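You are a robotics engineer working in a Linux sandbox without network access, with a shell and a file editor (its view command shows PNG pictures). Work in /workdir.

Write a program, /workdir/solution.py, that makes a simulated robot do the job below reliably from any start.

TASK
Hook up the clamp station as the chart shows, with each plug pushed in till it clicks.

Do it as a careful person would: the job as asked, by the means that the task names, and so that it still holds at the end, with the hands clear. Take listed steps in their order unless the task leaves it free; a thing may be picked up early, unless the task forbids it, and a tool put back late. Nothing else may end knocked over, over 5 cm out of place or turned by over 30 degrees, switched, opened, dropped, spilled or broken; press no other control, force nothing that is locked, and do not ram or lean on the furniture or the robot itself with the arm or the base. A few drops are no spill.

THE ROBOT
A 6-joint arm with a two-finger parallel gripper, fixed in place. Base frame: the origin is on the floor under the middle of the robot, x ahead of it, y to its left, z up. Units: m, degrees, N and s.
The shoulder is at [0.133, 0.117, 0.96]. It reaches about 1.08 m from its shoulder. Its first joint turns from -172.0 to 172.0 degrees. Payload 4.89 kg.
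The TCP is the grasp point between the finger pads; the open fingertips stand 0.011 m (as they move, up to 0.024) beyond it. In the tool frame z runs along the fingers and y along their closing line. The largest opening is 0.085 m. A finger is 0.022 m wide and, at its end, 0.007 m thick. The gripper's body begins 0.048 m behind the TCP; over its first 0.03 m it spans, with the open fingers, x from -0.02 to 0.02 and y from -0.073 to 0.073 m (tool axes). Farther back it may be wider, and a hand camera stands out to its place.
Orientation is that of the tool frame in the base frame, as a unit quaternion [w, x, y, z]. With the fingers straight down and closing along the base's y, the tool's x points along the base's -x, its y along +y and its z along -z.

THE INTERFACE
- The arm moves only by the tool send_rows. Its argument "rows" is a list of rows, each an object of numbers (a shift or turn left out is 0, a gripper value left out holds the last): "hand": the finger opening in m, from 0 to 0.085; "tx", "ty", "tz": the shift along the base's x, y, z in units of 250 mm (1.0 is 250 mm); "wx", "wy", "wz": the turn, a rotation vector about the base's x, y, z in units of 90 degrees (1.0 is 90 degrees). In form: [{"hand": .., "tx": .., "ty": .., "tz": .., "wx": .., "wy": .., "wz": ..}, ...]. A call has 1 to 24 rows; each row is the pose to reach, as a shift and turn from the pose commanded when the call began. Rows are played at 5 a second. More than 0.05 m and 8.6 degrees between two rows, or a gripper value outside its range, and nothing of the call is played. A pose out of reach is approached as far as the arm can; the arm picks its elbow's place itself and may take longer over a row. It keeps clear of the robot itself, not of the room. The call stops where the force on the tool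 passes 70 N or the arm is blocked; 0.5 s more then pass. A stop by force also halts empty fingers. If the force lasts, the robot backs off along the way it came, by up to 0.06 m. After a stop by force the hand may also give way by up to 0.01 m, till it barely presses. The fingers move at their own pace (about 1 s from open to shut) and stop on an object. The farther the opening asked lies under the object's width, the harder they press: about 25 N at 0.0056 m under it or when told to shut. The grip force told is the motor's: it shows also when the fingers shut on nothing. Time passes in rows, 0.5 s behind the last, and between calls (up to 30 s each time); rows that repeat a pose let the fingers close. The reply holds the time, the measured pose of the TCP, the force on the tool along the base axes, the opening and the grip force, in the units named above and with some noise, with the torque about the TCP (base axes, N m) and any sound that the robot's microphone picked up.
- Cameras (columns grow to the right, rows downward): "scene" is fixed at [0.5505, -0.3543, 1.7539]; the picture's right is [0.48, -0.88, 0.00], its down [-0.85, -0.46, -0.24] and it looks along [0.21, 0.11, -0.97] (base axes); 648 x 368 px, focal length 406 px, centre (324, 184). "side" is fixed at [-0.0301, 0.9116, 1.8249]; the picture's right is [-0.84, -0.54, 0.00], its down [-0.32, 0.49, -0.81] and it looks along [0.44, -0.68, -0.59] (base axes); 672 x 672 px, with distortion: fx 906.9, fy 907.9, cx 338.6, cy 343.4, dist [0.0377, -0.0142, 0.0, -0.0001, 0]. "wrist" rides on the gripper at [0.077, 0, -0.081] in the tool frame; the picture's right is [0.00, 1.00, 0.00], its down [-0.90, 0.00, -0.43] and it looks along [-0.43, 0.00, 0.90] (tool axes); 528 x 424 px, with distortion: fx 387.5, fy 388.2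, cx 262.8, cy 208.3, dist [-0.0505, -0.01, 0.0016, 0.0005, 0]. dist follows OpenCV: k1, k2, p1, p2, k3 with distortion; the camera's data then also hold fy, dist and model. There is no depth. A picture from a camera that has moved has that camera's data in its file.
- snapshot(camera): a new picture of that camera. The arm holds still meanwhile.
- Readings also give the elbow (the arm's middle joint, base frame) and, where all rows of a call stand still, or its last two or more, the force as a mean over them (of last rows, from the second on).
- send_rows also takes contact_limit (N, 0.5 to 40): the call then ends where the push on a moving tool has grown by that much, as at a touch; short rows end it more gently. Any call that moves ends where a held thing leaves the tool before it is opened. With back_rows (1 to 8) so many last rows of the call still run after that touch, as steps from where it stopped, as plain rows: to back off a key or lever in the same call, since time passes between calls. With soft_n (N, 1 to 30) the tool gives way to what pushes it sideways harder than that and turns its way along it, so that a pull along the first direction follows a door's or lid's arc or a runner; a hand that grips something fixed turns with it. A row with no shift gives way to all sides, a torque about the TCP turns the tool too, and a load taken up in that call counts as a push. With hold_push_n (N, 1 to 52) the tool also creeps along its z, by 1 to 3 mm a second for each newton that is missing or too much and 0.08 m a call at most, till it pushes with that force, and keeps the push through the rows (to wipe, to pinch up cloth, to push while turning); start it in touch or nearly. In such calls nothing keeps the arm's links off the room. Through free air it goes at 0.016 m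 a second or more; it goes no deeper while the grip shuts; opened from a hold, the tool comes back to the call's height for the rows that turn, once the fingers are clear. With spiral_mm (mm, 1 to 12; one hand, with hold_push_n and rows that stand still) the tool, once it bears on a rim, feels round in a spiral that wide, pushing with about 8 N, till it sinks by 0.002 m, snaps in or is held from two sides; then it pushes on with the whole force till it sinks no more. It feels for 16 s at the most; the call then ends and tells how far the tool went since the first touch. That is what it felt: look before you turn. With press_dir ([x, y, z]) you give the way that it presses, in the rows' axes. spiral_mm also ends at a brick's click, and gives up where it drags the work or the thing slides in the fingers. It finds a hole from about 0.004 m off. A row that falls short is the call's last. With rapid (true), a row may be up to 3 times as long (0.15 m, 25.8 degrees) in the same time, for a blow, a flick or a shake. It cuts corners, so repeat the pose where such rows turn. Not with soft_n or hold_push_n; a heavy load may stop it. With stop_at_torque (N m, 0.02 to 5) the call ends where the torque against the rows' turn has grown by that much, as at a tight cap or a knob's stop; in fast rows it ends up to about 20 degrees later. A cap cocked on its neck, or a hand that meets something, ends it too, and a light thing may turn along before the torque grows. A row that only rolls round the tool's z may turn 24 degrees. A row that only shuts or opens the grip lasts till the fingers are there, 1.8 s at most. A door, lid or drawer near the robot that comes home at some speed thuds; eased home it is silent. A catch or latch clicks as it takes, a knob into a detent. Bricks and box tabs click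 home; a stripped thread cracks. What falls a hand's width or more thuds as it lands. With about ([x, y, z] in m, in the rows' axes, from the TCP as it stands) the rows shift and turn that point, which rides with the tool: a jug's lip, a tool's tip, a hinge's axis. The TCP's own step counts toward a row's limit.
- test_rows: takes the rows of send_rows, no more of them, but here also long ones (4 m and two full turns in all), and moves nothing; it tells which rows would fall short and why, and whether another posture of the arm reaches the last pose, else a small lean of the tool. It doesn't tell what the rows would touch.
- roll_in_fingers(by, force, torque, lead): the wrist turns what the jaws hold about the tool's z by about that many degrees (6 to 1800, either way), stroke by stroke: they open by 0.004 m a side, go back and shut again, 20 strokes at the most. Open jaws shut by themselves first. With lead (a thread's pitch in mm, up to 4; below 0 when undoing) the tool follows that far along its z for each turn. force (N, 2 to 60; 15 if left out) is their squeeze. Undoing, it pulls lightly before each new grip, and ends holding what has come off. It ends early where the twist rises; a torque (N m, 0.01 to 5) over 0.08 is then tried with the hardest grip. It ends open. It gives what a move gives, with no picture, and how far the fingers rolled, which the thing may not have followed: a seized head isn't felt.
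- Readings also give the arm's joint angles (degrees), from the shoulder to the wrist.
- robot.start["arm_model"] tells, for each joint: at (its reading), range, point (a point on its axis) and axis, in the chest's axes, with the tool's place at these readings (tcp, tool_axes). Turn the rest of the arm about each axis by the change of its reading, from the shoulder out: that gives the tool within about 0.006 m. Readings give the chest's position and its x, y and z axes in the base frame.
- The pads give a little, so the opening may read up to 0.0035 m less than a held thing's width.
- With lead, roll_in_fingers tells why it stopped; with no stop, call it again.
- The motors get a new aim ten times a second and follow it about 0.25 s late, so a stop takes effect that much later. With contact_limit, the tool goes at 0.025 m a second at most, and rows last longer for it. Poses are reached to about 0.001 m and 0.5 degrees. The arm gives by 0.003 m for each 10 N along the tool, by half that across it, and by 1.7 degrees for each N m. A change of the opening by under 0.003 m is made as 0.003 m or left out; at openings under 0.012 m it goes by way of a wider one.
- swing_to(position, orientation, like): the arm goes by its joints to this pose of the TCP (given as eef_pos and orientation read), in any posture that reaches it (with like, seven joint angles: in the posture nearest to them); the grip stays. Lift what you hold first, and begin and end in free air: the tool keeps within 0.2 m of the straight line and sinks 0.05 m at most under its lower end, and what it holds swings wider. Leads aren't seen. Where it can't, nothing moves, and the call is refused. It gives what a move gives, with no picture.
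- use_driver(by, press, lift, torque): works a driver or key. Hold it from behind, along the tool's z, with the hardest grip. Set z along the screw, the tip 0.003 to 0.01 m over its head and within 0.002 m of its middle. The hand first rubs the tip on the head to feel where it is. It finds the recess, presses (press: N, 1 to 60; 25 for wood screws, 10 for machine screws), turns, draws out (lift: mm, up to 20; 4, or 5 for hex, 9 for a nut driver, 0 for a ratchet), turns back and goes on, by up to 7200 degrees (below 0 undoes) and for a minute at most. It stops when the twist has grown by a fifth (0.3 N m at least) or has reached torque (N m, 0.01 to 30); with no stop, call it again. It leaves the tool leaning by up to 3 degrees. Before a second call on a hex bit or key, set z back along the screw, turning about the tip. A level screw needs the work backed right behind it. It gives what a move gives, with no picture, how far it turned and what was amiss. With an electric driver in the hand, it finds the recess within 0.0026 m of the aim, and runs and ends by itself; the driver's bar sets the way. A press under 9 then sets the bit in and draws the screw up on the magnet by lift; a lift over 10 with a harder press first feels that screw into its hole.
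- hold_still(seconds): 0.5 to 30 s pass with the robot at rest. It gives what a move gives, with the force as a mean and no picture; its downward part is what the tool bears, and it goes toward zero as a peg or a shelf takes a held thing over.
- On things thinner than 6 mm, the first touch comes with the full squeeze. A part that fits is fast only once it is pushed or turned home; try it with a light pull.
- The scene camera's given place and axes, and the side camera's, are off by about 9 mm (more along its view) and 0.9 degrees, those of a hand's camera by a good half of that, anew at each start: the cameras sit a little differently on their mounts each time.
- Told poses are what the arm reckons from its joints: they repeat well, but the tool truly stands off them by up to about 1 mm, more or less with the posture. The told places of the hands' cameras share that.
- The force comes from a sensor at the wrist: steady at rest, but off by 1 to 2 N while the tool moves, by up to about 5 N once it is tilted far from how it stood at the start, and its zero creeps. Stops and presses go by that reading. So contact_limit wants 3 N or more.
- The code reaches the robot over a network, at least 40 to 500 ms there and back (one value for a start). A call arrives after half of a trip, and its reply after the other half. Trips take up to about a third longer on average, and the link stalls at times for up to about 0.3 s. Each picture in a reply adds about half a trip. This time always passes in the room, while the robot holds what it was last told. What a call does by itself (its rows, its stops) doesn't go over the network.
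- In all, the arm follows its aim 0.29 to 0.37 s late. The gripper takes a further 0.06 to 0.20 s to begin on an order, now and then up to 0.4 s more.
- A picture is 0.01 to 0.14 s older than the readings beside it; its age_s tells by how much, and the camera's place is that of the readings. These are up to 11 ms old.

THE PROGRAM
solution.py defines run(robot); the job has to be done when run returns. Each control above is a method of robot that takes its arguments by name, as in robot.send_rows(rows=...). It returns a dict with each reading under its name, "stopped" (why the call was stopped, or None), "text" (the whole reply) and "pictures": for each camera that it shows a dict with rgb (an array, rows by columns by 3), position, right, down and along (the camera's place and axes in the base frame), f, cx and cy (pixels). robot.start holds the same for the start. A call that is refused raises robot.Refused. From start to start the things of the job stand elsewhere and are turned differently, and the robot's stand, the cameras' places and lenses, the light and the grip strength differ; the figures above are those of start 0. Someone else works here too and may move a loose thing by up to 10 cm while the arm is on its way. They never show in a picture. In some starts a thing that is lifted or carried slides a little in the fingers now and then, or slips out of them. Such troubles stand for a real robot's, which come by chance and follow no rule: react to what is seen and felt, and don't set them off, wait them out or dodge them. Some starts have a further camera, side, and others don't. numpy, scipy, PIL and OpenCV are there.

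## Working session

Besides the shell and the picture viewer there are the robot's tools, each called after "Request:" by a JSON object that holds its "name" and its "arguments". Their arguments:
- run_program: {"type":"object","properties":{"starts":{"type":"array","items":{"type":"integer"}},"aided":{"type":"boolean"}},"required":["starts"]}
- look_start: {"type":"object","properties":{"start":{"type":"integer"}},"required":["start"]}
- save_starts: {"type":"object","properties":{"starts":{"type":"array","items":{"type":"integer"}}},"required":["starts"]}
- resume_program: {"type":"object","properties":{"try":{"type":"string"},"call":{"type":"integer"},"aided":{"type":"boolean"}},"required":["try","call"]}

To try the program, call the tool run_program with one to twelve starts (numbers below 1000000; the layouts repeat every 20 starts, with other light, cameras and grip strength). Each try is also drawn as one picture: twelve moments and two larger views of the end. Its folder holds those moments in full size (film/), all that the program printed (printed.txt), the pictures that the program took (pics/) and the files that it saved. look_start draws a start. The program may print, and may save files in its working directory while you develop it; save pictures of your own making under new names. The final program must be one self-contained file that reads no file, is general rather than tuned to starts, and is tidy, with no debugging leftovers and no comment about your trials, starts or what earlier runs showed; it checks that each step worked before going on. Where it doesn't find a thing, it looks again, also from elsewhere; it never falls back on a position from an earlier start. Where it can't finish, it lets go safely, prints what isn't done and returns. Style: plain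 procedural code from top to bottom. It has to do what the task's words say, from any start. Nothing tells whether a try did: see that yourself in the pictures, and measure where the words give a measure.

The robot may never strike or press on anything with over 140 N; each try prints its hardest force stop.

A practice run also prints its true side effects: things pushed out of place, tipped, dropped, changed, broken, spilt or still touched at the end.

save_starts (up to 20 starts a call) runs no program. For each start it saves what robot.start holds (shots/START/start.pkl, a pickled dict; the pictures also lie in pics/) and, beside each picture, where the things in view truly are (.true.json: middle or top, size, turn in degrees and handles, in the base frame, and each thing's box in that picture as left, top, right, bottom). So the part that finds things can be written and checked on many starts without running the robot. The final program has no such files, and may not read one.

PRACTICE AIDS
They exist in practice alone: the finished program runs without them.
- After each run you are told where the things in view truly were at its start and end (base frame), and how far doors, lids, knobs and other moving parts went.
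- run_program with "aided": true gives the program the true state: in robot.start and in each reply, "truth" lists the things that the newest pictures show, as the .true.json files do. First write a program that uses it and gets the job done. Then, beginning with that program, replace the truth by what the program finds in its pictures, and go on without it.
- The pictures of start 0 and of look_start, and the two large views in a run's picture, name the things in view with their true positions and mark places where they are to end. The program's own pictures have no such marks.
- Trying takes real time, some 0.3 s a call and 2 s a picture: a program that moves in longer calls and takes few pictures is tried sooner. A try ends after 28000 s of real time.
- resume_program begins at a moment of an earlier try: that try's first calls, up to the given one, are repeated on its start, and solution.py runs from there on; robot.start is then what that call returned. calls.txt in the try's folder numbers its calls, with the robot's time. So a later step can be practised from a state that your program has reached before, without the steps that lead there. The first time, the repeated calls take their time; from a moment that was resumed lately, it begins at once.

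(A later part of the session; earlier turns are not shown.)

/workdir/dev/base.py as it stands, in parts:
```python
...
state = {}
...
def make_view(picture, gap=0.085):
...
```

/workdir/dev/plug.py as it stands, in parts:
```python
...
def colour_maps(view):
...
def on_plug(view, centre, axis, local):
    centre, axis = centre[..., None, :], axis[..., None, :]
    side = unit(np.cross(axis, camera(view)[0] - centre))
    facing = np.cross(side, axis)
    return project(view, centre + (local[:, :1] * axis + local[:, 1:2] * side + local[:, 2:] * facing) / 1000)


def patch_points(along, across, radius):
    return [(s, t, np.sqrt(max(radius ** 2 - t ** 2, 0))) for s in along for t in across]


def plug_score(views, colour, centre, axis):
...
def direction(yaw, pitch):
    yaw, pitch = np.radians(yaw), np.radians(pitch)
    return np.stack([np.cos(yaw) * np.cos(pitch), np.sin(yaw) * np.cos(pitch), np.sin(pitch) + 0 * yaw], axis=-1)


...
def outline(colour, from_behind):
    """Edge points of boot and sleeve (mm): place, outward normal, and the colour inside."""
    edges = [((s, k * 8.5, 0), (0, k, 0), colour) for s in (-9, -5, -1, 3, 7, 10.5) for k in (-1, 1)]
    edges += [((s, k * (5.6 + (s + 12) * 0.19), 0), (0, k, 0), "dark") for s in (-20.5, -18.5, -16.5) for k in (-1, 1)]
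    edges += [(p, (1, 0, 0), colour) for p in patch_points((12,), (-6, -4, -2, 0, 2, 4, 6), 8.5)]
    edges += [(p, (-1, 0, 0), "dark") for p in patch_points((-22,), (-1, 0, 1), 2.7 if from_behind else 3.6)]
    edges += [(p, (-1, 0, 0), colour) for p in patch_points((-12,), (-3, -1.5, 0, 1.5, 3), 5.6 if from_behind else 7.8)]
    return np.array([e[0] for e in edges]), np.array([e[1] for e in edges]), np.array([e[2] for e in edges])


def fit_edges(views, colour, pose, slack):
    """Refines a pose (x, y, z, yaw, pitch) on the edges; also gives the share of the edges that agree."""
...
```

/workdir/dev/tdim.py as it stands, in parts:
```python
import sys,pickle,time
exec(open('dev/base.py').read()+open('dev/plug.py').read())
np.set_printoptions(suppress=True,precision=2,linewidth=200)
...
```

```bash
cd /workdir; python3 - <<'EOF'
s=open('dev/plug.py').read()
s=s.replace("for s in (-9, -5, -1, 3, 7, 10.5)","for s in (-9, -5, -1, 3, 7, 10)")
s=s.replace("((s, k * (5.6 + (s + 12) * 0.19), 0), (0, k, 0), \"dark\") for s in (-20.5, -18.5, -16.5)","((s, k * (5.3 + (s + 11.5) * 0.19), 0), (0, k, 0), \"dark\") for s in (-20, -18, -16)")
s=s.replace("patch_points((12,), (-6, -4, -2, 0, 2, 4, 6), 8.5)","patch_points((11.5,), (-6, -4, -2, 0, 2, 4, 6), 8.4)")
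s=s.replace("patch_points((-22,), (-1, 0, 1), 2.7 if from_behind else 3.6)","patch_points((-21.5,), (-1, 0, 1), 2.7 if from_behind else 3.4)")
s=s.replace("patch_points((-12,), (-3, -1.5, 0, 1.5, 3), 5.6 if from_behind else 7.8)","patch_points((-11.5,), (-3, -1.5, 0, 1.5, 3), 5.3 if from_behind else 7.8)")
open('dev/plug.py','w').write(s)
EOF
python3 dev/tdim.py | grep -v mad; cat > dev/thand.py <<'EOF'
import sys,pickle,time
exec(open('dev/base.py').read()+open('dev/plug.py').read())
np.set_printoptions(suppress=True,precision=1,linewidth=200)
L=pickle.load(open(f'runs/005_start0/snaps.pkl','rb'))
state['mount']=np.array([-0.0039,0.0014,0.0029,0.0112,0.0003,-0.001]); state['station']=np.array([0.8355,-0.2742,0.793,0.0071])
V=[make_view(r['pictures']['wrist'],r['gap']) for r in L]
ims=[]
for i in [13,14,15,16,17,23,24,25,26,34,35]:
    v=V[i]; r=L[i]; colour='blue' if i<30 else 'red'
    colour_maps(v)['seen'][:]=1
    R=r['R']; yaw=np.degrees(np.arctan2(-R[0,1],R[1,1])); c=r['p']+R[:,2]*0.0197
    pose,q=fit_edges([v],colour,np.r_[c,yaw,0],[0.003,0.003,0.003,3,10])
    t=min([t for t in r['truth'] if t['name']==colour+' plug'],key=lambda t:np.linalg.norm(t['centre']-c))
    tc=np.array(t['centre'])-direction(t['yaw']+90,0)*0.0075
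    print(i,round(q,2),round(plug_score([v],colour,pose[None,:3],direction(*pose[3:])[None])[0],2),'fit-nominal',(pose[:3]-c)*1000,np.r_[pose[3]-yaw,pose[4]],'truth-nominal',(tc-c)*1000,t['tilt'])
    if i in (14,25,35):
        im=cv2.resize(np.clip(v['rgb'],0,255).astype(np.uint8)[220:380,215:345,::-1],None,fx=4,fy=4,interpolation=cv2.INTER_CUBIC)
        for view,local,normal,place,trust in state['fit'][0]:
            for a,b in zip(place,on_plug(view,pose[:3],direction(*pose[3:]),local)):
                cv2.circle(im,tuple(((a-[215,220]+.5)*4).astype(int)),3,(0,255,0),1); cv2.circle(im,tuple(((b-[215,220]+.5)*4).astype(int)),1,(255,255,255),-1)
        ims.append(im)
cv2.imwrite('v/a.png',np.hstack(ims))
EOF
python3 dev/thand.py
```

```text
blue pitch [0. 0.] 
  sides [-0.15 -0.04 -0.02 -0.    0.02  0.02] boot [0.02 0.1  0.17] front [ 0.06  0.18  0.14 -0.01  0.12  0.16  0.16] end [-0.06 -0.01  0.05] base [0.23 0.26 0.17 0.18 0.23] 
red pitch [-0. -1.  0. -0. -0. -0. -1. -1.] 
  sides [-0.16 -0.05 -0.1  -0.08 -0.05 -0.1 ] boot [0.12 0.05 0.04] front [ 0.03 -0.04 -0.06 -0.13 -0.06 -0.04  0.05] end [-0.05 -0.    0.07] base [-0.15 -0.23 -0.23 -0.17 -0.04] 
grey pitch [-0.  0.  0.  0.  0. -0.] 
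  sides [-0.09  0.06  0.03  0.06  0.07  0.07] boot [0.08 0.06 0.06] front [ 0.03  0.04 -0.01  0.02  0.09  0.04 -0.03] end [ 0.07 -0.01  0.03] base [-0.22 -0.14 -0.12  0.03 -0.04] 
yellow pitch [-3. -1. -3. -0.  1.  0. -0. -1. -1. -0. -0.  0.] 
  sides [0.01 0.06 0.06 0.1  0.03 0.07] boot [0.07 0.05 0.06] front [ 0.02 -0.11 -0.12 -0.11 -0.05 -0.04 -0.05] end [-0.06 -0.07 -0.09] base [-0.08 -0.08 -0.06 -0.05  0.05] 
green pitch [-0. -1. -4. -1. -1.] 
  sides [-0.24 -0.14 -0.14 -0.09 -0.16 -0.17] boot [0.06 0.05 0.08] front [-0.05 -0.03 -0.15 -0.03 -0.1  -0.1  -0.1 ] end [ 0.04 -0.03  0.04] base [-0.24 -0.24 -0.28 -0.15 -0.13] 
13 0.51 0.89 fit-nominal [ 7.2 -2.9 -4.4] [-4.3  4.8] truth-nominal [-0.1  0.3 -0.4] 90
14 0.74 0.96 fit-nominal [ 4.  -0.7 -2.2] [-2.5  2.5] truth-nominal [-0.4  0.4  0.4] 90
15 0.81 0.99 fit-nominal [ 3.1  1.8 -0.9] [0.4 1.8] truth-nominal [-0.5 -0.4  0.5] 90
16 0.49 0.83 fit-nominal [-1.6 -0.4  0.5] [-7.4 -5.4] truth-nominal [-0.4  0.2  0.6] 90
17 0.43 0.86 fit-nominal [-2.7 -0.2  1.7] [-6.2 -2.9] truth-nominal [-0.7  0.2 -0.9] 89
23 0.62 0.95 fit-nominal [ 7.3  1.8 -4.7] [-2.9  4.3] truth-nominal [-0.6 -0.7 -1.1] 90
24 0.48 0.86 fit-nominal [-1.5  0.2  0.8] [-4.6 -3.1] truth-nominal [-0.3 -0.2 -1.1] 90
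25 0.58 0.87 fit-nominal [-3.1  0.1  1.5] [-5.  -4.3] truth-nominal [-0.9 -0.4 -1.2] 90
26 0.57 0.88 fit-nominal [-2.5  0.4  1.5] [-4.2 -3.1] truth-nominal [-0.3 -0.4 -0.6] 90
34 0.53 0.82 fit-nominal [-0.6  1.4  0. ] [-1.2 -4.4] truth-nominal [-0.2 -0.4 -0.4] 89
35 0.17 0.81 fit-nominal [-0.5  0.4  0.2] [-2.9 -2.3] truth-nominal [-0.3  1.9  0.5] 92
```

View /workdir/v/a.png

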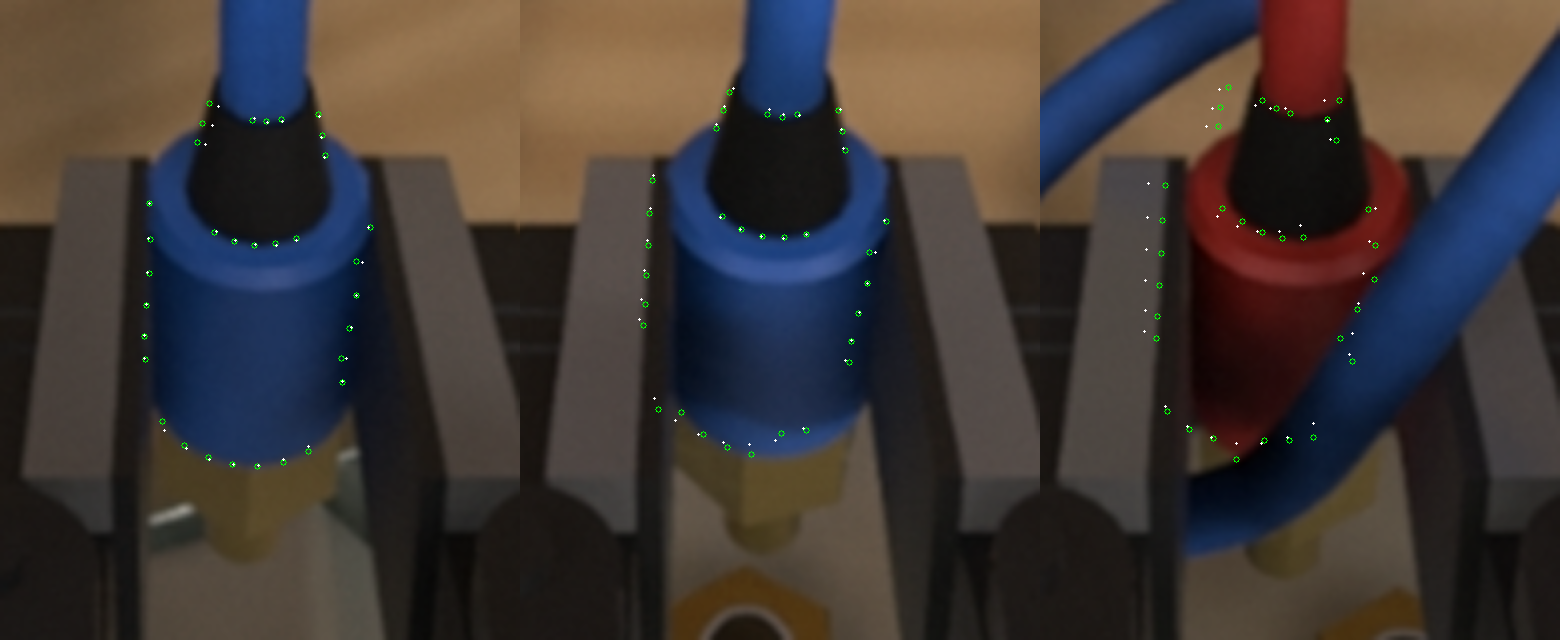

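```bash
cd /workdir; ls -la . dev runs; cat dev/base.py
```

```text
.:
total 52
drwxr-xr-x  8 agent agent  4096 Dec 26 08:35 .
drwxr-xr-x 22 root  root   4096 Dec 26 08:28 ..
drwxr-xr-x  2 agent agent  4096 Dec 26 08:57 dev
drwxr-xr-x  2 agent agent  4096 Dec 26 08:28 pics
drwxr-xr-x 20 agent agent  4096 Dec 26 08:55 runs
drwxr-xr-x 22 agent agent  4096 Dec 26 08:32 shots
-rw-r--r--  1 agent agent 18215 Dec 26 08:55 solution.py
drwxr-xr-x  3 agent agent  4096 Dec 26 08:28 start0
drwxr-xr-x  2 agent agent  4096 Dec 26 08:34 v

dev:
total 80
drwxr-xr-x 2 agent agent 4096 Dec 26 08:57 .
drwxr-xr-x 8 agent agent 4096 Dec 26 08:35 ..
-rw-r--r-- 1 agent agent 1850 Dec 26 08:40 ba.py
-rw-r--r-- 1 agent agent 9083 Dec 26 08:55 base.py
-rw-r--r-- 1 agent agent  941 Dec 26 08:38 col.py
-rw-r--r-- 1 agent agent 1715 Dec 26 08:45 exp_hang.py
-rw-r--r-- 1 agent agent 2373 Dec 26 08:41 exp_mech.py
-rw-r--r-- 1 agent agent  768 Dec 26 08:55 exp_scan.py
-rw-r--r-- 1 agent agent  869 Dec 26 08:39 exp_survey.py
-rw-r--r-- 1 agent agent  777 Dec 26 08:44 mont.py
-rw-r--r-- 1 agent agent 8399 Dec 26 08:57 plug.py
-rw-r--r-- 1 agent agent 1465 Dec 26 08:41 rect.py
-rw-r--r-- 1 agent agent 1629 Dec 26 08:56 tdim.py
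-rw-r--r-- 1 agent agent 1564 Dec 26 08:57 thand.py
-rw-r--r-- 1 agent agent 2158 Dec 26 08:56 tplug.py
-rw-r--r-- 1 agent agent 1626 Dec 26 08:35 tri0.py

runs:
total 80
drwxr-xr-x 20 agent agent 4096 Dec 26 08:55 .
drwxr-xr-x  8 agent agent 4096 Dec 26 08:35 ..
drwxr-xr-x  4 agent agent 4096 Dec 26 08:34 002_start0
drwxr-xr-x  4 agent agent 4096 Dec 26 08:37 003_start1
drwxr-xr-x  4 agent agent 4096 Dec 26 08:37 003_start12
drwxr-xr-x  4 agent agent 4096 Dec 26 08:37 003_start14
drwxr-xr-x  4 agent agent 4096 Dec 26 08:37 003_start15
drwxr-xr-x  4 agent agent 4096 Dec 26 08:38 003_start3
drwxr-xr-x  4 agent agent 4096 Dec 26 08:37 003_start4
drwxr-xr-x  4 agent agent 4096 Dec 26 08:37 003_start8
drwxr-xr-x  4 agent agent 4096 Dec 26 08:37 003_start9
drwxr-xr-x  4 agent agent 4096 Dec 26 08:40 004_start0
drwxr-xr-x  4 agent agent 4096 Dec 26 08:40 004_start14
drwxr-xr-x  4 agent agent 4096 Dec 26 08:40 004_start15
drwxr-xr-x  4 agent agent 4096 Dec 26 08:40 004_start8
drwxr-xr-x  4 agent agent 4096 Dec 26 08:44 005_start0
drwxr-xr-x  4 agent agent 4096 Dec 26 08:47 006_start2
drwxr-xr-x  4 agent agent 4096 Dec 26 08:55 007_start19
drwxr-xr-x  4 agent agent 4096 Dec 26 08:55 007_start4
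drwxr-xr-x  4 agent agent 4096 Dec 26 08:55 007_start6
import cv2
import numpy as np
from scipy.optimize import least_squares
from scipy.spatial.transform import Rotation

SOCKETS = {"CLAMP SHUT": 0.353, "CLAMP OPEN": 0.307, "VALVE A": 0.227, "VALVE B": 0.181, "VALVE COIL": 0.134,
           "BOX 1": 0.046, "BOX 2": 0.0, "BOX 3": -0.046, "SENSOR F1": -0.120, "SENSOR K1": -0.185}
HOSE_SOCKETS = ("CLAMP SHUT", "CLAMP OPEN", "VALVE A", "VALVE B")
UP = np.array([0.0, 0.0, 1.0])
DOWN = np.diag([-1.0, 1.0, -1.0])
WOOD = np.array([1.29, 1.0, 0.69])

state = {}


def rot(axis, degrees):
    return Rotation.from_euler(axis, degrees, degrees=True).as_matrix()


def attitude(yaw, lean):
    return rot("z", yaw) @ rot("y", -lean) @ DOWN


def unit(v):
    return v / np.linalg.norm(v, axis=-1, keepdims=True)


def note(reply):
    w, x, y, z = reply["orientation"]
    state["p"] = np.array(reply["eef_pos"], float)
    state["R"] = Rotation.from_quat([x, y, z, w]).as_matrix()
    state["reply"] = reply
    return reply


def row(shift, turn=(0, 0, 0), hand=None):
    values = [*(np.asarray(shift) / 0.25), *(np.asarray(turn) / (np.pi / 2))]
    out = dict(zip(("tx", "ty", "tz", "wx", "wy", "wz"), map(float, values)))
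    if hand is not None:
        out["hand"] = float(hand)
    return out


def move(robot, p, R=None, hand=None, step=0.04, **options):
    R = state["R"] if R is None else R
    while True:
        shift = np.asarray(p) - state["p"]
        turn = Rotation.from_matrix(R @ state["R"].T).as_rotvec()
        n = int(max(np.linalg.norm(shift) / step, np.degrees(np.linalg.norm(turn)) / 8)) + 1
        parts = [i / n for i in range(1, n + 1)] + [1.0]
        reply = note(robot.send_rows(rows=[row(shift * s, turn * s, hand) for s in parts[:24]], **options))
        if reply["stopped"] or len(parts) <= 24:
            return reply


def make_view(picture, gap=0.085):
    rgb = picture["rgb"].astype(np.float32) + 1
    hue, sat, _ = cv2.split(cv2.cvtColor(cv2.blur(rgb, (5, 5)) / 256, cv2.COLOR_RGB2HSV))
    wood = (hue > 22) & (hue < 40) & (sat > 0.33) & (sat < 0.62)
    if wood.mean() > 0.1:
        tint = np.median(rgb[wood], axis=0)
        state["gain"] = WOOD * 105 / tint
    return {"rgb": rgb * state.get("gain", np.ones(3)).astype(np.float32),
            "C": np.array(picture["position"], float),
            "R": Rotation.from_matrix(np.column_stack([picture[k] for k in ("right", "down", "along")])).as_matrix(),
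            "K": np.array([[picture["f"], 0, picture["cx"]], [0, picture["fy"], picture["cy"]], [0, 0, 1]]),
            "dist": np.array(picture["dist"], float), "gap": gap}


def look(robot):
    r = robot.snapshot(camera="wrist")
    state.setdefault("log", []).append(dict(r, p=state["p"], R=state["R"], gap=state["reply"]["finger_gap"], tag=state.get("tag"), time=state["reply"]["time"]))  # DEV
    return make_view(r["pictures"]["wrist"], state["reply"]["finger_gap"])


def camera(view, mount=None):
    mount = state["mount"] if mount is None else mount
    return view["C"] + view["R"] @ mount[:3], view["R"] @ Rotation.from_rotvec(mount[3:]).as_matrix()


def project(view, points, mount=None):
    C, R = camera(view, mount)
    q = (points - C) @ R
    depth = np.maximum(q[..., 2], 0.01)
    x, y = np.clip(q[..., 0] / depth, -1.3, 1.3), np.clip(q[..., 1] / depth, -1.3, 1.3)
    k1, k2, p1, p2, k3 = view["dist"]
    r2 = x * x + y * y
    radial = 1 + r2 * (k1 + r2 * (k2 + r2 * k3))
    u = x * radial + 2 * p1 * x * y + p2 * (r2 + 2 * x * x)
    v = y * radial + 2 * p2 * x * y + p1 * (r2 + 2 * y * y)
    K = view["K"]
    return np.stack([K[0, 0] * u + K[0, 2], K[1, 1] * v + K[1, 2]], axis=-1)


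def rays(view, pixels):
    flat = cv2.undistortPoints(np.asarray(pixels, float).reshape(-1, 1, 2), view["K"], view["dist"])[:, 0]
    return unit(np.column_stack([flat, np.ones(len(flat))]) @ camera(view)[1].T)


def on_level(view, pixels, z):
    C, d = camera(view)[0], rays(view, pixels)
    return C + d * ((z - C[2]) / d[:, 2:])


def sample(image, pixels, outside=0.0):
    grid = pixels.reshape(-1, pixels.shape[-2], 2).astype(np.float32)
    out = cv2.remap(image, grid, None, cv2.INTER_LINEAR, borderMode=cv2.BORDER_CONSTANT, borderValue=(outside,) * 3)
    return out.reshape(pixels.shape[:-1] + image.shape[2:])


def aim(target, distance, yaw, lean, below=0.0):
    R = attitude(yaw, lean)
    sight = rot("z", yaw) @ rot("y", -(lean + 25.7 + below)) @ -UP
    return target - sight * distance - R @ np.array([0.077, 0, -0.081]), R


def hsv(view, blur=1.0):
    return cv2.split(cv2.cvtColor(cv2.GaussianBlur(view["rgb"], (0, 0), blur) / 256, cv2.COLOR_RGB2HSV))


def blobs(mask, width):
    kernel = cv2.getStructuringElement(cv2.MORPH_ELLIPSE, (width, width))
    mask = cv2.morphologyEx(mask.astype(np.uint8), cv2.MORPH_CLOSE, np.ones((5, 5), np.uint8))
    count, _, stats, centres = cv2.connectedComponentsWithStats(cv2.morphologyEx(mask, cv2.MORPH_OPEN, kernel))
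    return sorted(((stats[i], centres[i]) for i in range(1, count)), key=lambda b: -b[0][4])


def landmarks(view):
    hue, sat, val = hsv(view)
    boxes = blobs((hue > 41) & (hue < 62) & (sat > 0.68) & (val > 0.15), 17)
    caps = blobs((hue > 160) & (hue < 200) & (sat > 0.42) & (val > 0.12), 9)
    return (boxes[0][1] if boxes else None), [c[1] for c in caps[:2]]


def intersect(views, pixels):
    A, b = np.zeros((3, 3)), np.zeros(3)
    for view, pixel in zip(views, pixels):
        d = rays(view, pixel)[0]
        across = np.eye(3) - np.outer(d, d)
        A, b = A + across, b + across @ camera(view)[0]
    return np.linalg.solve(A, b)


def station_point(local, pose=None):
    pose = state["station"] if pose is None else pose
    return pose[:3] + np.asarray(local) @ rot("z", pose[3]).T


def socket_point(name, pose=None):
    return station_point([0, SOCKETS[name], 0], pose)


def find_hole(view, name, reach):
    pitch = 0.00025
    radius = (0.0034 if name in HOSE_SOCKETS else 0.0045) / pitch
    k = int(0.0075 / pitch)
    n = int(reach / pitch) + k
    a, b = np.meshgrid(np.arange(-n, n + 1) * pitch, np.arange(-n, n + 1) * pitch)
    points = station_point(np.stack([0 * a, SOCKETS[name] + a, b], axis=-1))
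    pixels = project(view, points)
    u, v = pixels[n, n]
    if not (20 < u < 508 and 20 < v < 275):
        return None
    patch = np.log(sample(view["rgb"][..., 0].copy(), pixels) + 8)
    x, y = np.meshgrid(np.arange(-k, k + 1), np.arange(-k, k + 1))
    r, sector = np.hypot(x, y), (np.arctan2(y, x) // (np.pi / 4)) % 8

    def mean(region):
        return cv2.matchTemplate(patch, (region / region.sum()).astype(np.float32), cv2.TM_CCORR)

    ring = (r > radius + 1) & (r < radius + 9)
    steps = np.array([mean(ring & (sector == i)) - mean((r < radius - 1) & (sector == i)) for i in range(8)])
    i, j = np.unravel_index(np.argmax(steps.min(axis=0) + 0.3 * steps.mean(axis=0)), steps.shape[1:])
    if steps[:, i, j].min() < 0.2:
        return None
    angles = np.linspace(0, 2 * np.pi, 24, endpoint=False)
    spokes = np.column_stack([np.cos(angles), np.sin(angles)])
    radii = np.arange(radius - 6, radius + 6, 0.25)
    centre = np.array([j + k, i + k], float)
    for _ in range(3):
        profile = sample(patch, centre + spokes[:, None] * radii[:, None])
        rise = np.maximum(np.diff(profile, axis=1), 0) ** 2 + 1e-12
        edge = rise @ radii[1:] / rise.sum(axis=1)
        centre += spokes.T @ edge * 2 / len(angles)
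    return sample(pixels.astype(np.float32), centre[None, None])[0, 0].astype(float)


def adjust(sightings, guess):
    def residuals(x):
        errors = [project(view, socket_point(name, x[6:]), x[:6]) - pixel for view, name, pixel in sightings]
        prior = [x[:3] / 0.005, x[3:6] / 0.01, (x[6:] - guess) / [0.02, 0.02, 0.02, 5]]
        return np.concatenate(errors + prior)

    fit = least_squares(residuals, np.concatenate([state["mount"], state["station"]]), loss="soft_l1",
                        x_scale=[0.001] * 9 + [0.1])
    state["mount"], state["station"] = fit.x[:6], fit.x[6:]
    return np.linalg.norm(fit.fun[:2 * len(sightings)].reshape(-1, 2), axis=1)


def survey(robot):
    state["mount"] = np.zeros(6)
    move(robot, [0.6, -0.17, 1.25], attitude(0, 0), hand=0.085)
    v1 = look(robot)
    box, caps = landmarks(v1)
    c = on_level(v1, box, 0.8)[0]
    move(robot, *aim(c + [0, -0.04, 0], 0.36, 0, 30))
    v2 = look(robot)
    box2, caps2 = landmarks(v2)
    c = intersect([v1, v2], [box, box2])
    guess = np.array([c[0] - 0.041, c[1], c[2] + 0.003, 0])
    state["station"] = guess.copy()
    sightings = []
    for y, d, yaw, lean in [(0, 0.24, 0, 25), (-0.12, 0.24, -35, 25), (-0.05, 0.24, 35, 20), (0.0, 0.24, 0, 5), (0.1, 0.22, 0, 40), (0.15, 0.24, -35, 20), (0.22, 0.24, 35, 25), (0.27, 0.24, 0, 5)]:
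        move(robot, *aim(station_point([0, y, 0]), d, yaw, lean))
        v = look(robot)
        sightings += [(v, n, p) for n in SOCKETS for p in [find_hole(v, n, 0.012)] if p is not None]
        e = adjust(sightings, guess)
    print("survey", len(e), np.median(e).round(2), e.max().round(2), state["mount"].round(4), state["station"].round(4))
```

```bash
cd /workdir; cat dev/plug.py; echo ------; cat dev/exp_scan.py; echo -----; cat dev/exp_mech.py; echo ----; cat dev/mont.py
```

```text
def ramp(x, low, high):
    return np.clip((x - low) / (high - low), 0, 1)


def colour_maps(view):
    if "maps" not in view:
        r, g, b = cv2.split(cv2.GaussianBlur(view["rgb"], (0, 0), 0.7) + 5)
        x, y = np.log(r / g), np.log(b / g)
        view["maps"] = {
            "blue": ramp(y - x, 0.25, 0.55) * ramp(y, 0.05, 0.2),
            "red": ramp(x, 0.48, 0.78),
            "yellow": ramp(-y, 0.8, 1.08) * ramp(-abs(x - 0.18), -0.3, -0.2),
            "green": ramp(-x, 0.1, 0.45) * ramp(-y, 0.1, 0.3),
            "grey": ramp(y - x, -0.42, -0.2) * ramp(x - y, -0.35, -0.2) * ramp(-abs(y), -0.3, -0.18) * ramp(g, 45, 68),
            "dark": ramp(-np.maximum(np.maximum(r, g), b), -78, -52)}
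        rows, columns = np.indices(g.shape)
        view["maps"]["seen"] = ((rows < 255) | (abs(columns - 263) < view["gap"] * 1600 - 40)).astype(np.float32)
    return view["maps"]


def on_plug(view, centre, axis, local):
    centre, axis = centre[..., None, :], axis[..., None, :]
    side = unit(np.cross(axis, camera(view)[0] - centre))
    facing = np.cross(side, axis)
    return project(view, centre + (local[:, :1] * axis + local[:, 1:2] * side + local[:, 2:] * facing) / 1000)


def patch_points(along, across, radius):
    return [(s, t, np.sqrt(max(radius ** 2 - t ** 2, 0))) for s in along for t in across]


def plug_score(views, colour, centre, axis):
    tests = [(patch_points((-9.5, -3, 3, 9.5), (-6.5, 0, 6.5), 8.5), colour, 1, 3),
             (patch_points((-8, 0, 8), (-11, 11), 0), colour, 0, 1.5),
             (patch_points((15, 19), (-5, 0, 5), 8), colour, 0, 0.3 if colour == "grey" else 1),
             (patch_points((-19.5, -17, -14.5), (-2, 2), 4.5), "dark", 1, 2.5),
             (patch_points((-20, -17), (-8.5, 8.5), 0), "dark", 0, 0.5),
             (patch_points((-25, -29), (0,), 2.5), colour, 1, 1)]
    total, weight = 0, 0
    for view in views:
        maps = colour_maps(view)
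        for local, name, wanted, share in tests:
            pixels = on_plug(view, centre, axis, np.array(local))
            seen = sample(maps["seen"], pixels)
            total += share * (seen * (1 - abs(sample(maps[name], pixels) - wanted)) + 0.1 * (1 - seen)).mean(axis=-1)
            weight += share * (seen + 0.2 * (1 - seen)).mean(axis=-1)
    return total / weight


def direction(yaw, pitch):
    yaw, pitch = np.radians(yaw), np.radians(pitch)
    return np.stack([np.cos(yaw) * np.cos(pitch), np.sin(yaw) * np.cos(pitch), np.sin(pitch) + 0 * yaw], axis=-1)


def climb(score, start, spread, rounds=6):
    random = np.random.default_rng(0)
    best, spread = np.array(start, float), np.array(spread, float)
    for _ in range(rounds):
        trials = best + spread * random.standard_normal((150, len(best)))
        elite = trials[np.argsort(-score(trials))[:12]]
        best, spread = elite.mean(axis=0), 0.35 * spread + 0.65 * elite.std(axis=0)
    return best


def outline(colour, from_behind):
    """Edge points of boot and sleeve (mm): place, outward normal, and the colour inside."""
    edges = [((s, k * 8.5, 0), (0, k, 0), colour) for s in (-9, -5, -1, 3, 7, 10) for k in (-1, 1)]
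    edges += [((s, k * (5.3 + (s + 11.5) * 0.19), 0), (0, k, 0), "dark") for s in (-20, -18, -16) for k in (-1, 1)]
    edges += [(p, (1, 0, 0), colour) for p in patch_points((11.5,), (-6, -4, -2, 0, 2, 4, 6), 8.4)]
    edges += [(p, (-1, 0, 0), "dark") for p in patch_points((-21.5,), (-1, 0, 1), 2.7 if from_behind else 3.4)]
    edges += [(p, (-1, 0, 0), colour) for p in patch_points((-11.5,), (-3, -1.5, 0, 1.5, 3), 5.3 if from_behind else 7.8)]
    return np.array([e[0] for e in edges]), np.array([e[1] for e in edges]), np.array([e[2] for e in edges])


def fit_edges(views, colour, pose, slack):
    """Refines a pose (x, y, z, yaw, pitch) on the edges; also gives the share of the edges that agree."""
    start, offsets = np.array(pose, float), np.arange(-5, 5.01, 0.25)
    for reach in (4.0, 2.0, 1.5):
        found = []
        for view in views:
            centre, axis, maps = pose[:3], direction(*pose[3:]), colour_maps(view)
            local, outward, inside = outline(colour, axis @ (camera(view)[0] - centre) < 0)
            pixels = on_plug(view, centre, axis, local)
            normal = unit(on_plug(view, centre, axis, local + outward) - pixels)
            lines = pixels[:, None] + normal[:, None] * offsets[:, None]
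            rgb = sample(view["rgb"], lines)
            step = np.linalg.norm(rgb[:, 4:] - rgb[:, :-4], axis=-1)
            inner = lines - 2.5 * normal[:, None]
            right = np.where(inside[:, None] == "dark", sample(maps["dark"], inner), sample(maps[colour], inner))
            peak = np.argmax(step * (0.1 + right[:, 2:-2]) * np.exp(-(offsets[2:-2] / reach) ** 2 / 2), axis=1)
            near = abs(np.arange(step.shape[1]) - peak[:, None]) <= 6
            weights = near * np.maximum(step - 0.6 * step[np.arange(len(peak)), peak, None], 0) + 1e-9
            place = pixels + normal * (weights @ offsets[2:-2] / weights.sum(axis=1))[:, None]
            trust = ramp(step[np.arange(len(peak)), peak], 2, 8) * ramp(right[np.arange(len(peak)), peak + 2], 0, 0.5)
            found.append((view, local, normal, place, trust * sample(maps["seen"], pixels[None])[0]))

        def residuals(x):
            return np.concatenate([((on_plug(view, x[:3], direction(*x[3:]), local) - place) * normal).sum(axis=1) * trust
                                   for view, local, normal, place, trust in found] + [(x - start) / slack * 0.5])

        fit = least_squares(residuals, pose, loss="cauchy", f_scale=0.5, x_scale=[0.001] * 3 + [1, 1], max_nfev=12)
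        pose = fit.x
    trust = np.concatenate([f[4] for f in found])
    state["fit"] = (found, fit.fun)  # DEV
    return pose, np.mean((abs(fit.fun[:-5]) < 0.8) * trust)


def grid(middle, half, heights, pitch):
    x, y = (np.arange(-h, h, pitch) for h in half)
    return np.stack(np.meshgrid(middle[0] + x, middle[1] + y, heights, indexing="ij"), axis=-1)


def find_plugs(views, colours, points):
    pixels = [project(view, points.reshape(len(points), -1, 3)) for view in views]
    seen = [sample(colour_maps(view)["seen"], px) for view, px in zip(views, pixels)]
    flat, low = points.reshape(-1, 3), points[..., 2].min()
    rise = points[..., 2].max() > low
    turns = np.array([(yaw, pitch) for yaw in range(-180, 180, 15) for pitch in ((-30, 0, 25) if rise else (0,))], float)
    plugs = []
    for colour in colours:
        thick = 0
        for view, px, visible in zip(views, pixels, seen):
            blur = 0.004 * view["K"][0, 0] / np.linalg.norm(camera(view)[0] - flat.mean(axis=0))
            thick += sample(cv2.GaussianBlur(colour_maps(view)[colour], (0, 0), blur), px) * visible
        thick = (thick / np.maximum(sum(seen), min(len(views), 2))).ravel()
        keep = (thick > 0.6) & (station_local(flat)[:, 0] < -0.004)
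        spots, thick, mine = flat[keep], thick[keep], []
        for _ in range(10):
            if not len(spots):
                break
            spot = spots[np.argmax(thick)]
            keep = np.linalg.norm((spots - spot) * [1, 1, 0.5], axis=1) > 0.011
            spots, thick = spots[keep], thick[keep]
            axes = np.tile(direction(*turns.T), (3, 1))
            shifts = np.repeat([-0.005, 0, 0.005], len(turns))[:, None] * axes
            scores = plug_score(views, colour, spot + shifts, axes)
            k = np.argmax(scores)
            if scores[k] < 0.6:
                continue
            pose = climb(lambda x: plug_score(views, colour, x[:, :3], direction(x[:, 3], x[:, 4])) - np.maximum(low - x[:, 2], 0) * 20,
                         [*(spot + shifts[k]), *turns[k % len(turns)]], [0.002, 0.002, 0.003 * rise, 8, 12 * rise])
            score = plug_score(views, colour, pose[None, :3], direction(*pose[3:])[None])[0]
            if score > 0.72:
                mine.append({"colour": colour, "pose": pose, "score": score})
        mine.sort(key=lambda p: -p["score"])
        kept = []
        for plug in mine:
            if len(kept) < 2 and all(np.linalg.norm(plug["pose"][:3] - other["pose"][:3]) > 0.015 for other in kept):
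                kept.append(plug)
        plugs += kept
    return plugs


def station_local(points):
    return (points - state["station"][:3]) @ rot("z", state["station"][3])


def bench():
    return state["station"][2] - 0.052
------

def scan_poses(middle):
    yaw=state['station'][3]
    for offset in [(-0.12,0.12,0.25),(-0.02,0,0.28),(-0.12,-0.12,0.25)]:
        R=attitude(yaw-np.sign(offset[1])*25,12 if offset[1] else -2)
        yield middle+rot('z',yaw)@offset-R@np.array([0.077,0,-0.081]),R
def run(robot):
    import pickle
    state.clear(); note(robot.start)
    survey(robot)
    try:
      for y in [0.22,0.02,-0.12]:
        m=station_point([-0.08,y,-0.052])
        for p,R in scan_poses(m):
            r=move(robot,p,R)
            if r['stopped'] or np.linalg.norm(p-state['p'])>0.002: print(p,r['text'])
            state['tag']=f'scan {y}'; look(robot)
    finally:
        pickle.dump(dict(log=state['log'],mount=state['mount'],station=state['station']),open('snaps.pkl','wb'))
-----

CHART = [("blue","VALVE A","CLAMP OPEN"),("red","VALVE B","CLAMP SHUT"),("grey","VALVE COIL","BOX 2"),("yellow","SENSOR F1","BOX 1"),("green","SENSOR K1","BOX 3")]
def brief(r):
    t=r['text'].split('\n')
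    return ' | '.join(l for l in t if not l.startswith(('chest','elbow','joint','orient')))
def truth(robot,colour):
    T=robot.snapshot(camera='scene')['truth']
    return [t for t in T if t['name']==colour+' plug']
def run(robot):
    import pickle
    state.clear(); note(robot.start)
    survey(robot)
    lean=15
    try:
      for colour,s1,s2 in CHART[:2]:
        for sock in sorted([s1,s2],key=lambda n:-SOCKETS[n]):
            move(robot,station_point([-0.2,0.2,0.25]),attitude(0,0))
            look(robot)
            P=[t for t in state['log'][-1]['truth'] if t['name']==colour+' plug' and t['centre'][2]<0.78]
            print(colour,sock,P)
            t=max(P,key=lambda t:t['centre'][1])
            yaw=t['yaw']+90; a=rot('z',yaw)[:,0]
            c=np.array(t['centre'])-a*0.0075; c[2]=0.7485
            R=attitude(yaw,lean); d=0.024-(0.007-0.011*np.sin(np.radians(lean)))/np.cos(np.radians(lean))
            g=c-R[:,2]*d
            move(robot,g+UP*0.06,R,hand=0.036); look(robot)
            r=move(robot,g,R,step=0.015); print('down',brief(r)); look(robot)
            r=note(robot.send_rows(rows=[row([0,0,0],hand=0.0)]*2)); print('grip',brief(r)); look(robot)
            r=move(robot,g+UP*0.05,R,step=0.015); print('lift',brief(r)); look(robot)
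            R=attitude(state['station'][3],lean); ax=rot('z',state['station'][3])[:,0]
            pre=socket_point(sock)-ax*(0.0365+0.006)-R[:,2]*d
            move(robot,pre-ax*0.02,R,step=0.02); look(robot)
            r=move(robot,pre,R,step=0.01); print('pre',pre.round(4),brief(r)); look(robot)
            print([t for t in state['log'][-1]['truth'] if t['name']==colour+' plug'])
            r=note(robot.send_rows(rows=[row([0,0,0])]*10,hold_push_n=22,spiral_mm=4,press_dir=[float(x) for x in ax])); print('push',brief(r)); print(list(r)); look(robot)
            r=note(robot.send_rows(rows=[row([0,0,0],hand=0.028)]*2)); print('open',brief(r)); look(robot)
            print([t for t in state['log'][-1]['truth'] if t['name']==colour+' plug'])
            r=move(robot,state['p']+UP*0.07-ax*0.01); look(robot)
    finally:
        pickle.dump(state['log'],open('snaps.pkl','wb'))
----
import sys,pickle,cv2,numpy as np
# usage: mont.py run idx,idx,... [cols] [scale]
L=pickle.load(open(f'runs/{sys.argv[1]}/snaps.pkl','rb'))
if isinstance(L,dict): L=L['log']
idx=[]
for t in sys.argv[2].split(','):
    if ':' in t: a,b=t.split(':'); idx+=range(int(a),min(len(L),int(b)))
    else: idx.append(int(t))
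cols=int(sys.argv[3]) if len(sys.argv)>3 else 4; sc=float(sys.argv[4]) if len(sys.argv)>4 else .75
ims=[]
for i in idx:
    im=L[i]['pictures']['wrist']['rgb'][:,:,::-1].copy(); cv2.putText(im,f"{i} {L[i].get('tag') or ''}",(5,22),0,0.7,(0,255,255),2); ims.append(im)
while len(ims)%cols: ims.append(ims[0]*0)
cv2.imwrite('v/a.png',cv2.resize(np.vstack([np.hstack(ims[i:i+cols]) for i in range(0,len(ims),cols)]),None,fx=sc,fy=sc,interpolation=cv2.INTER_AREA))
```

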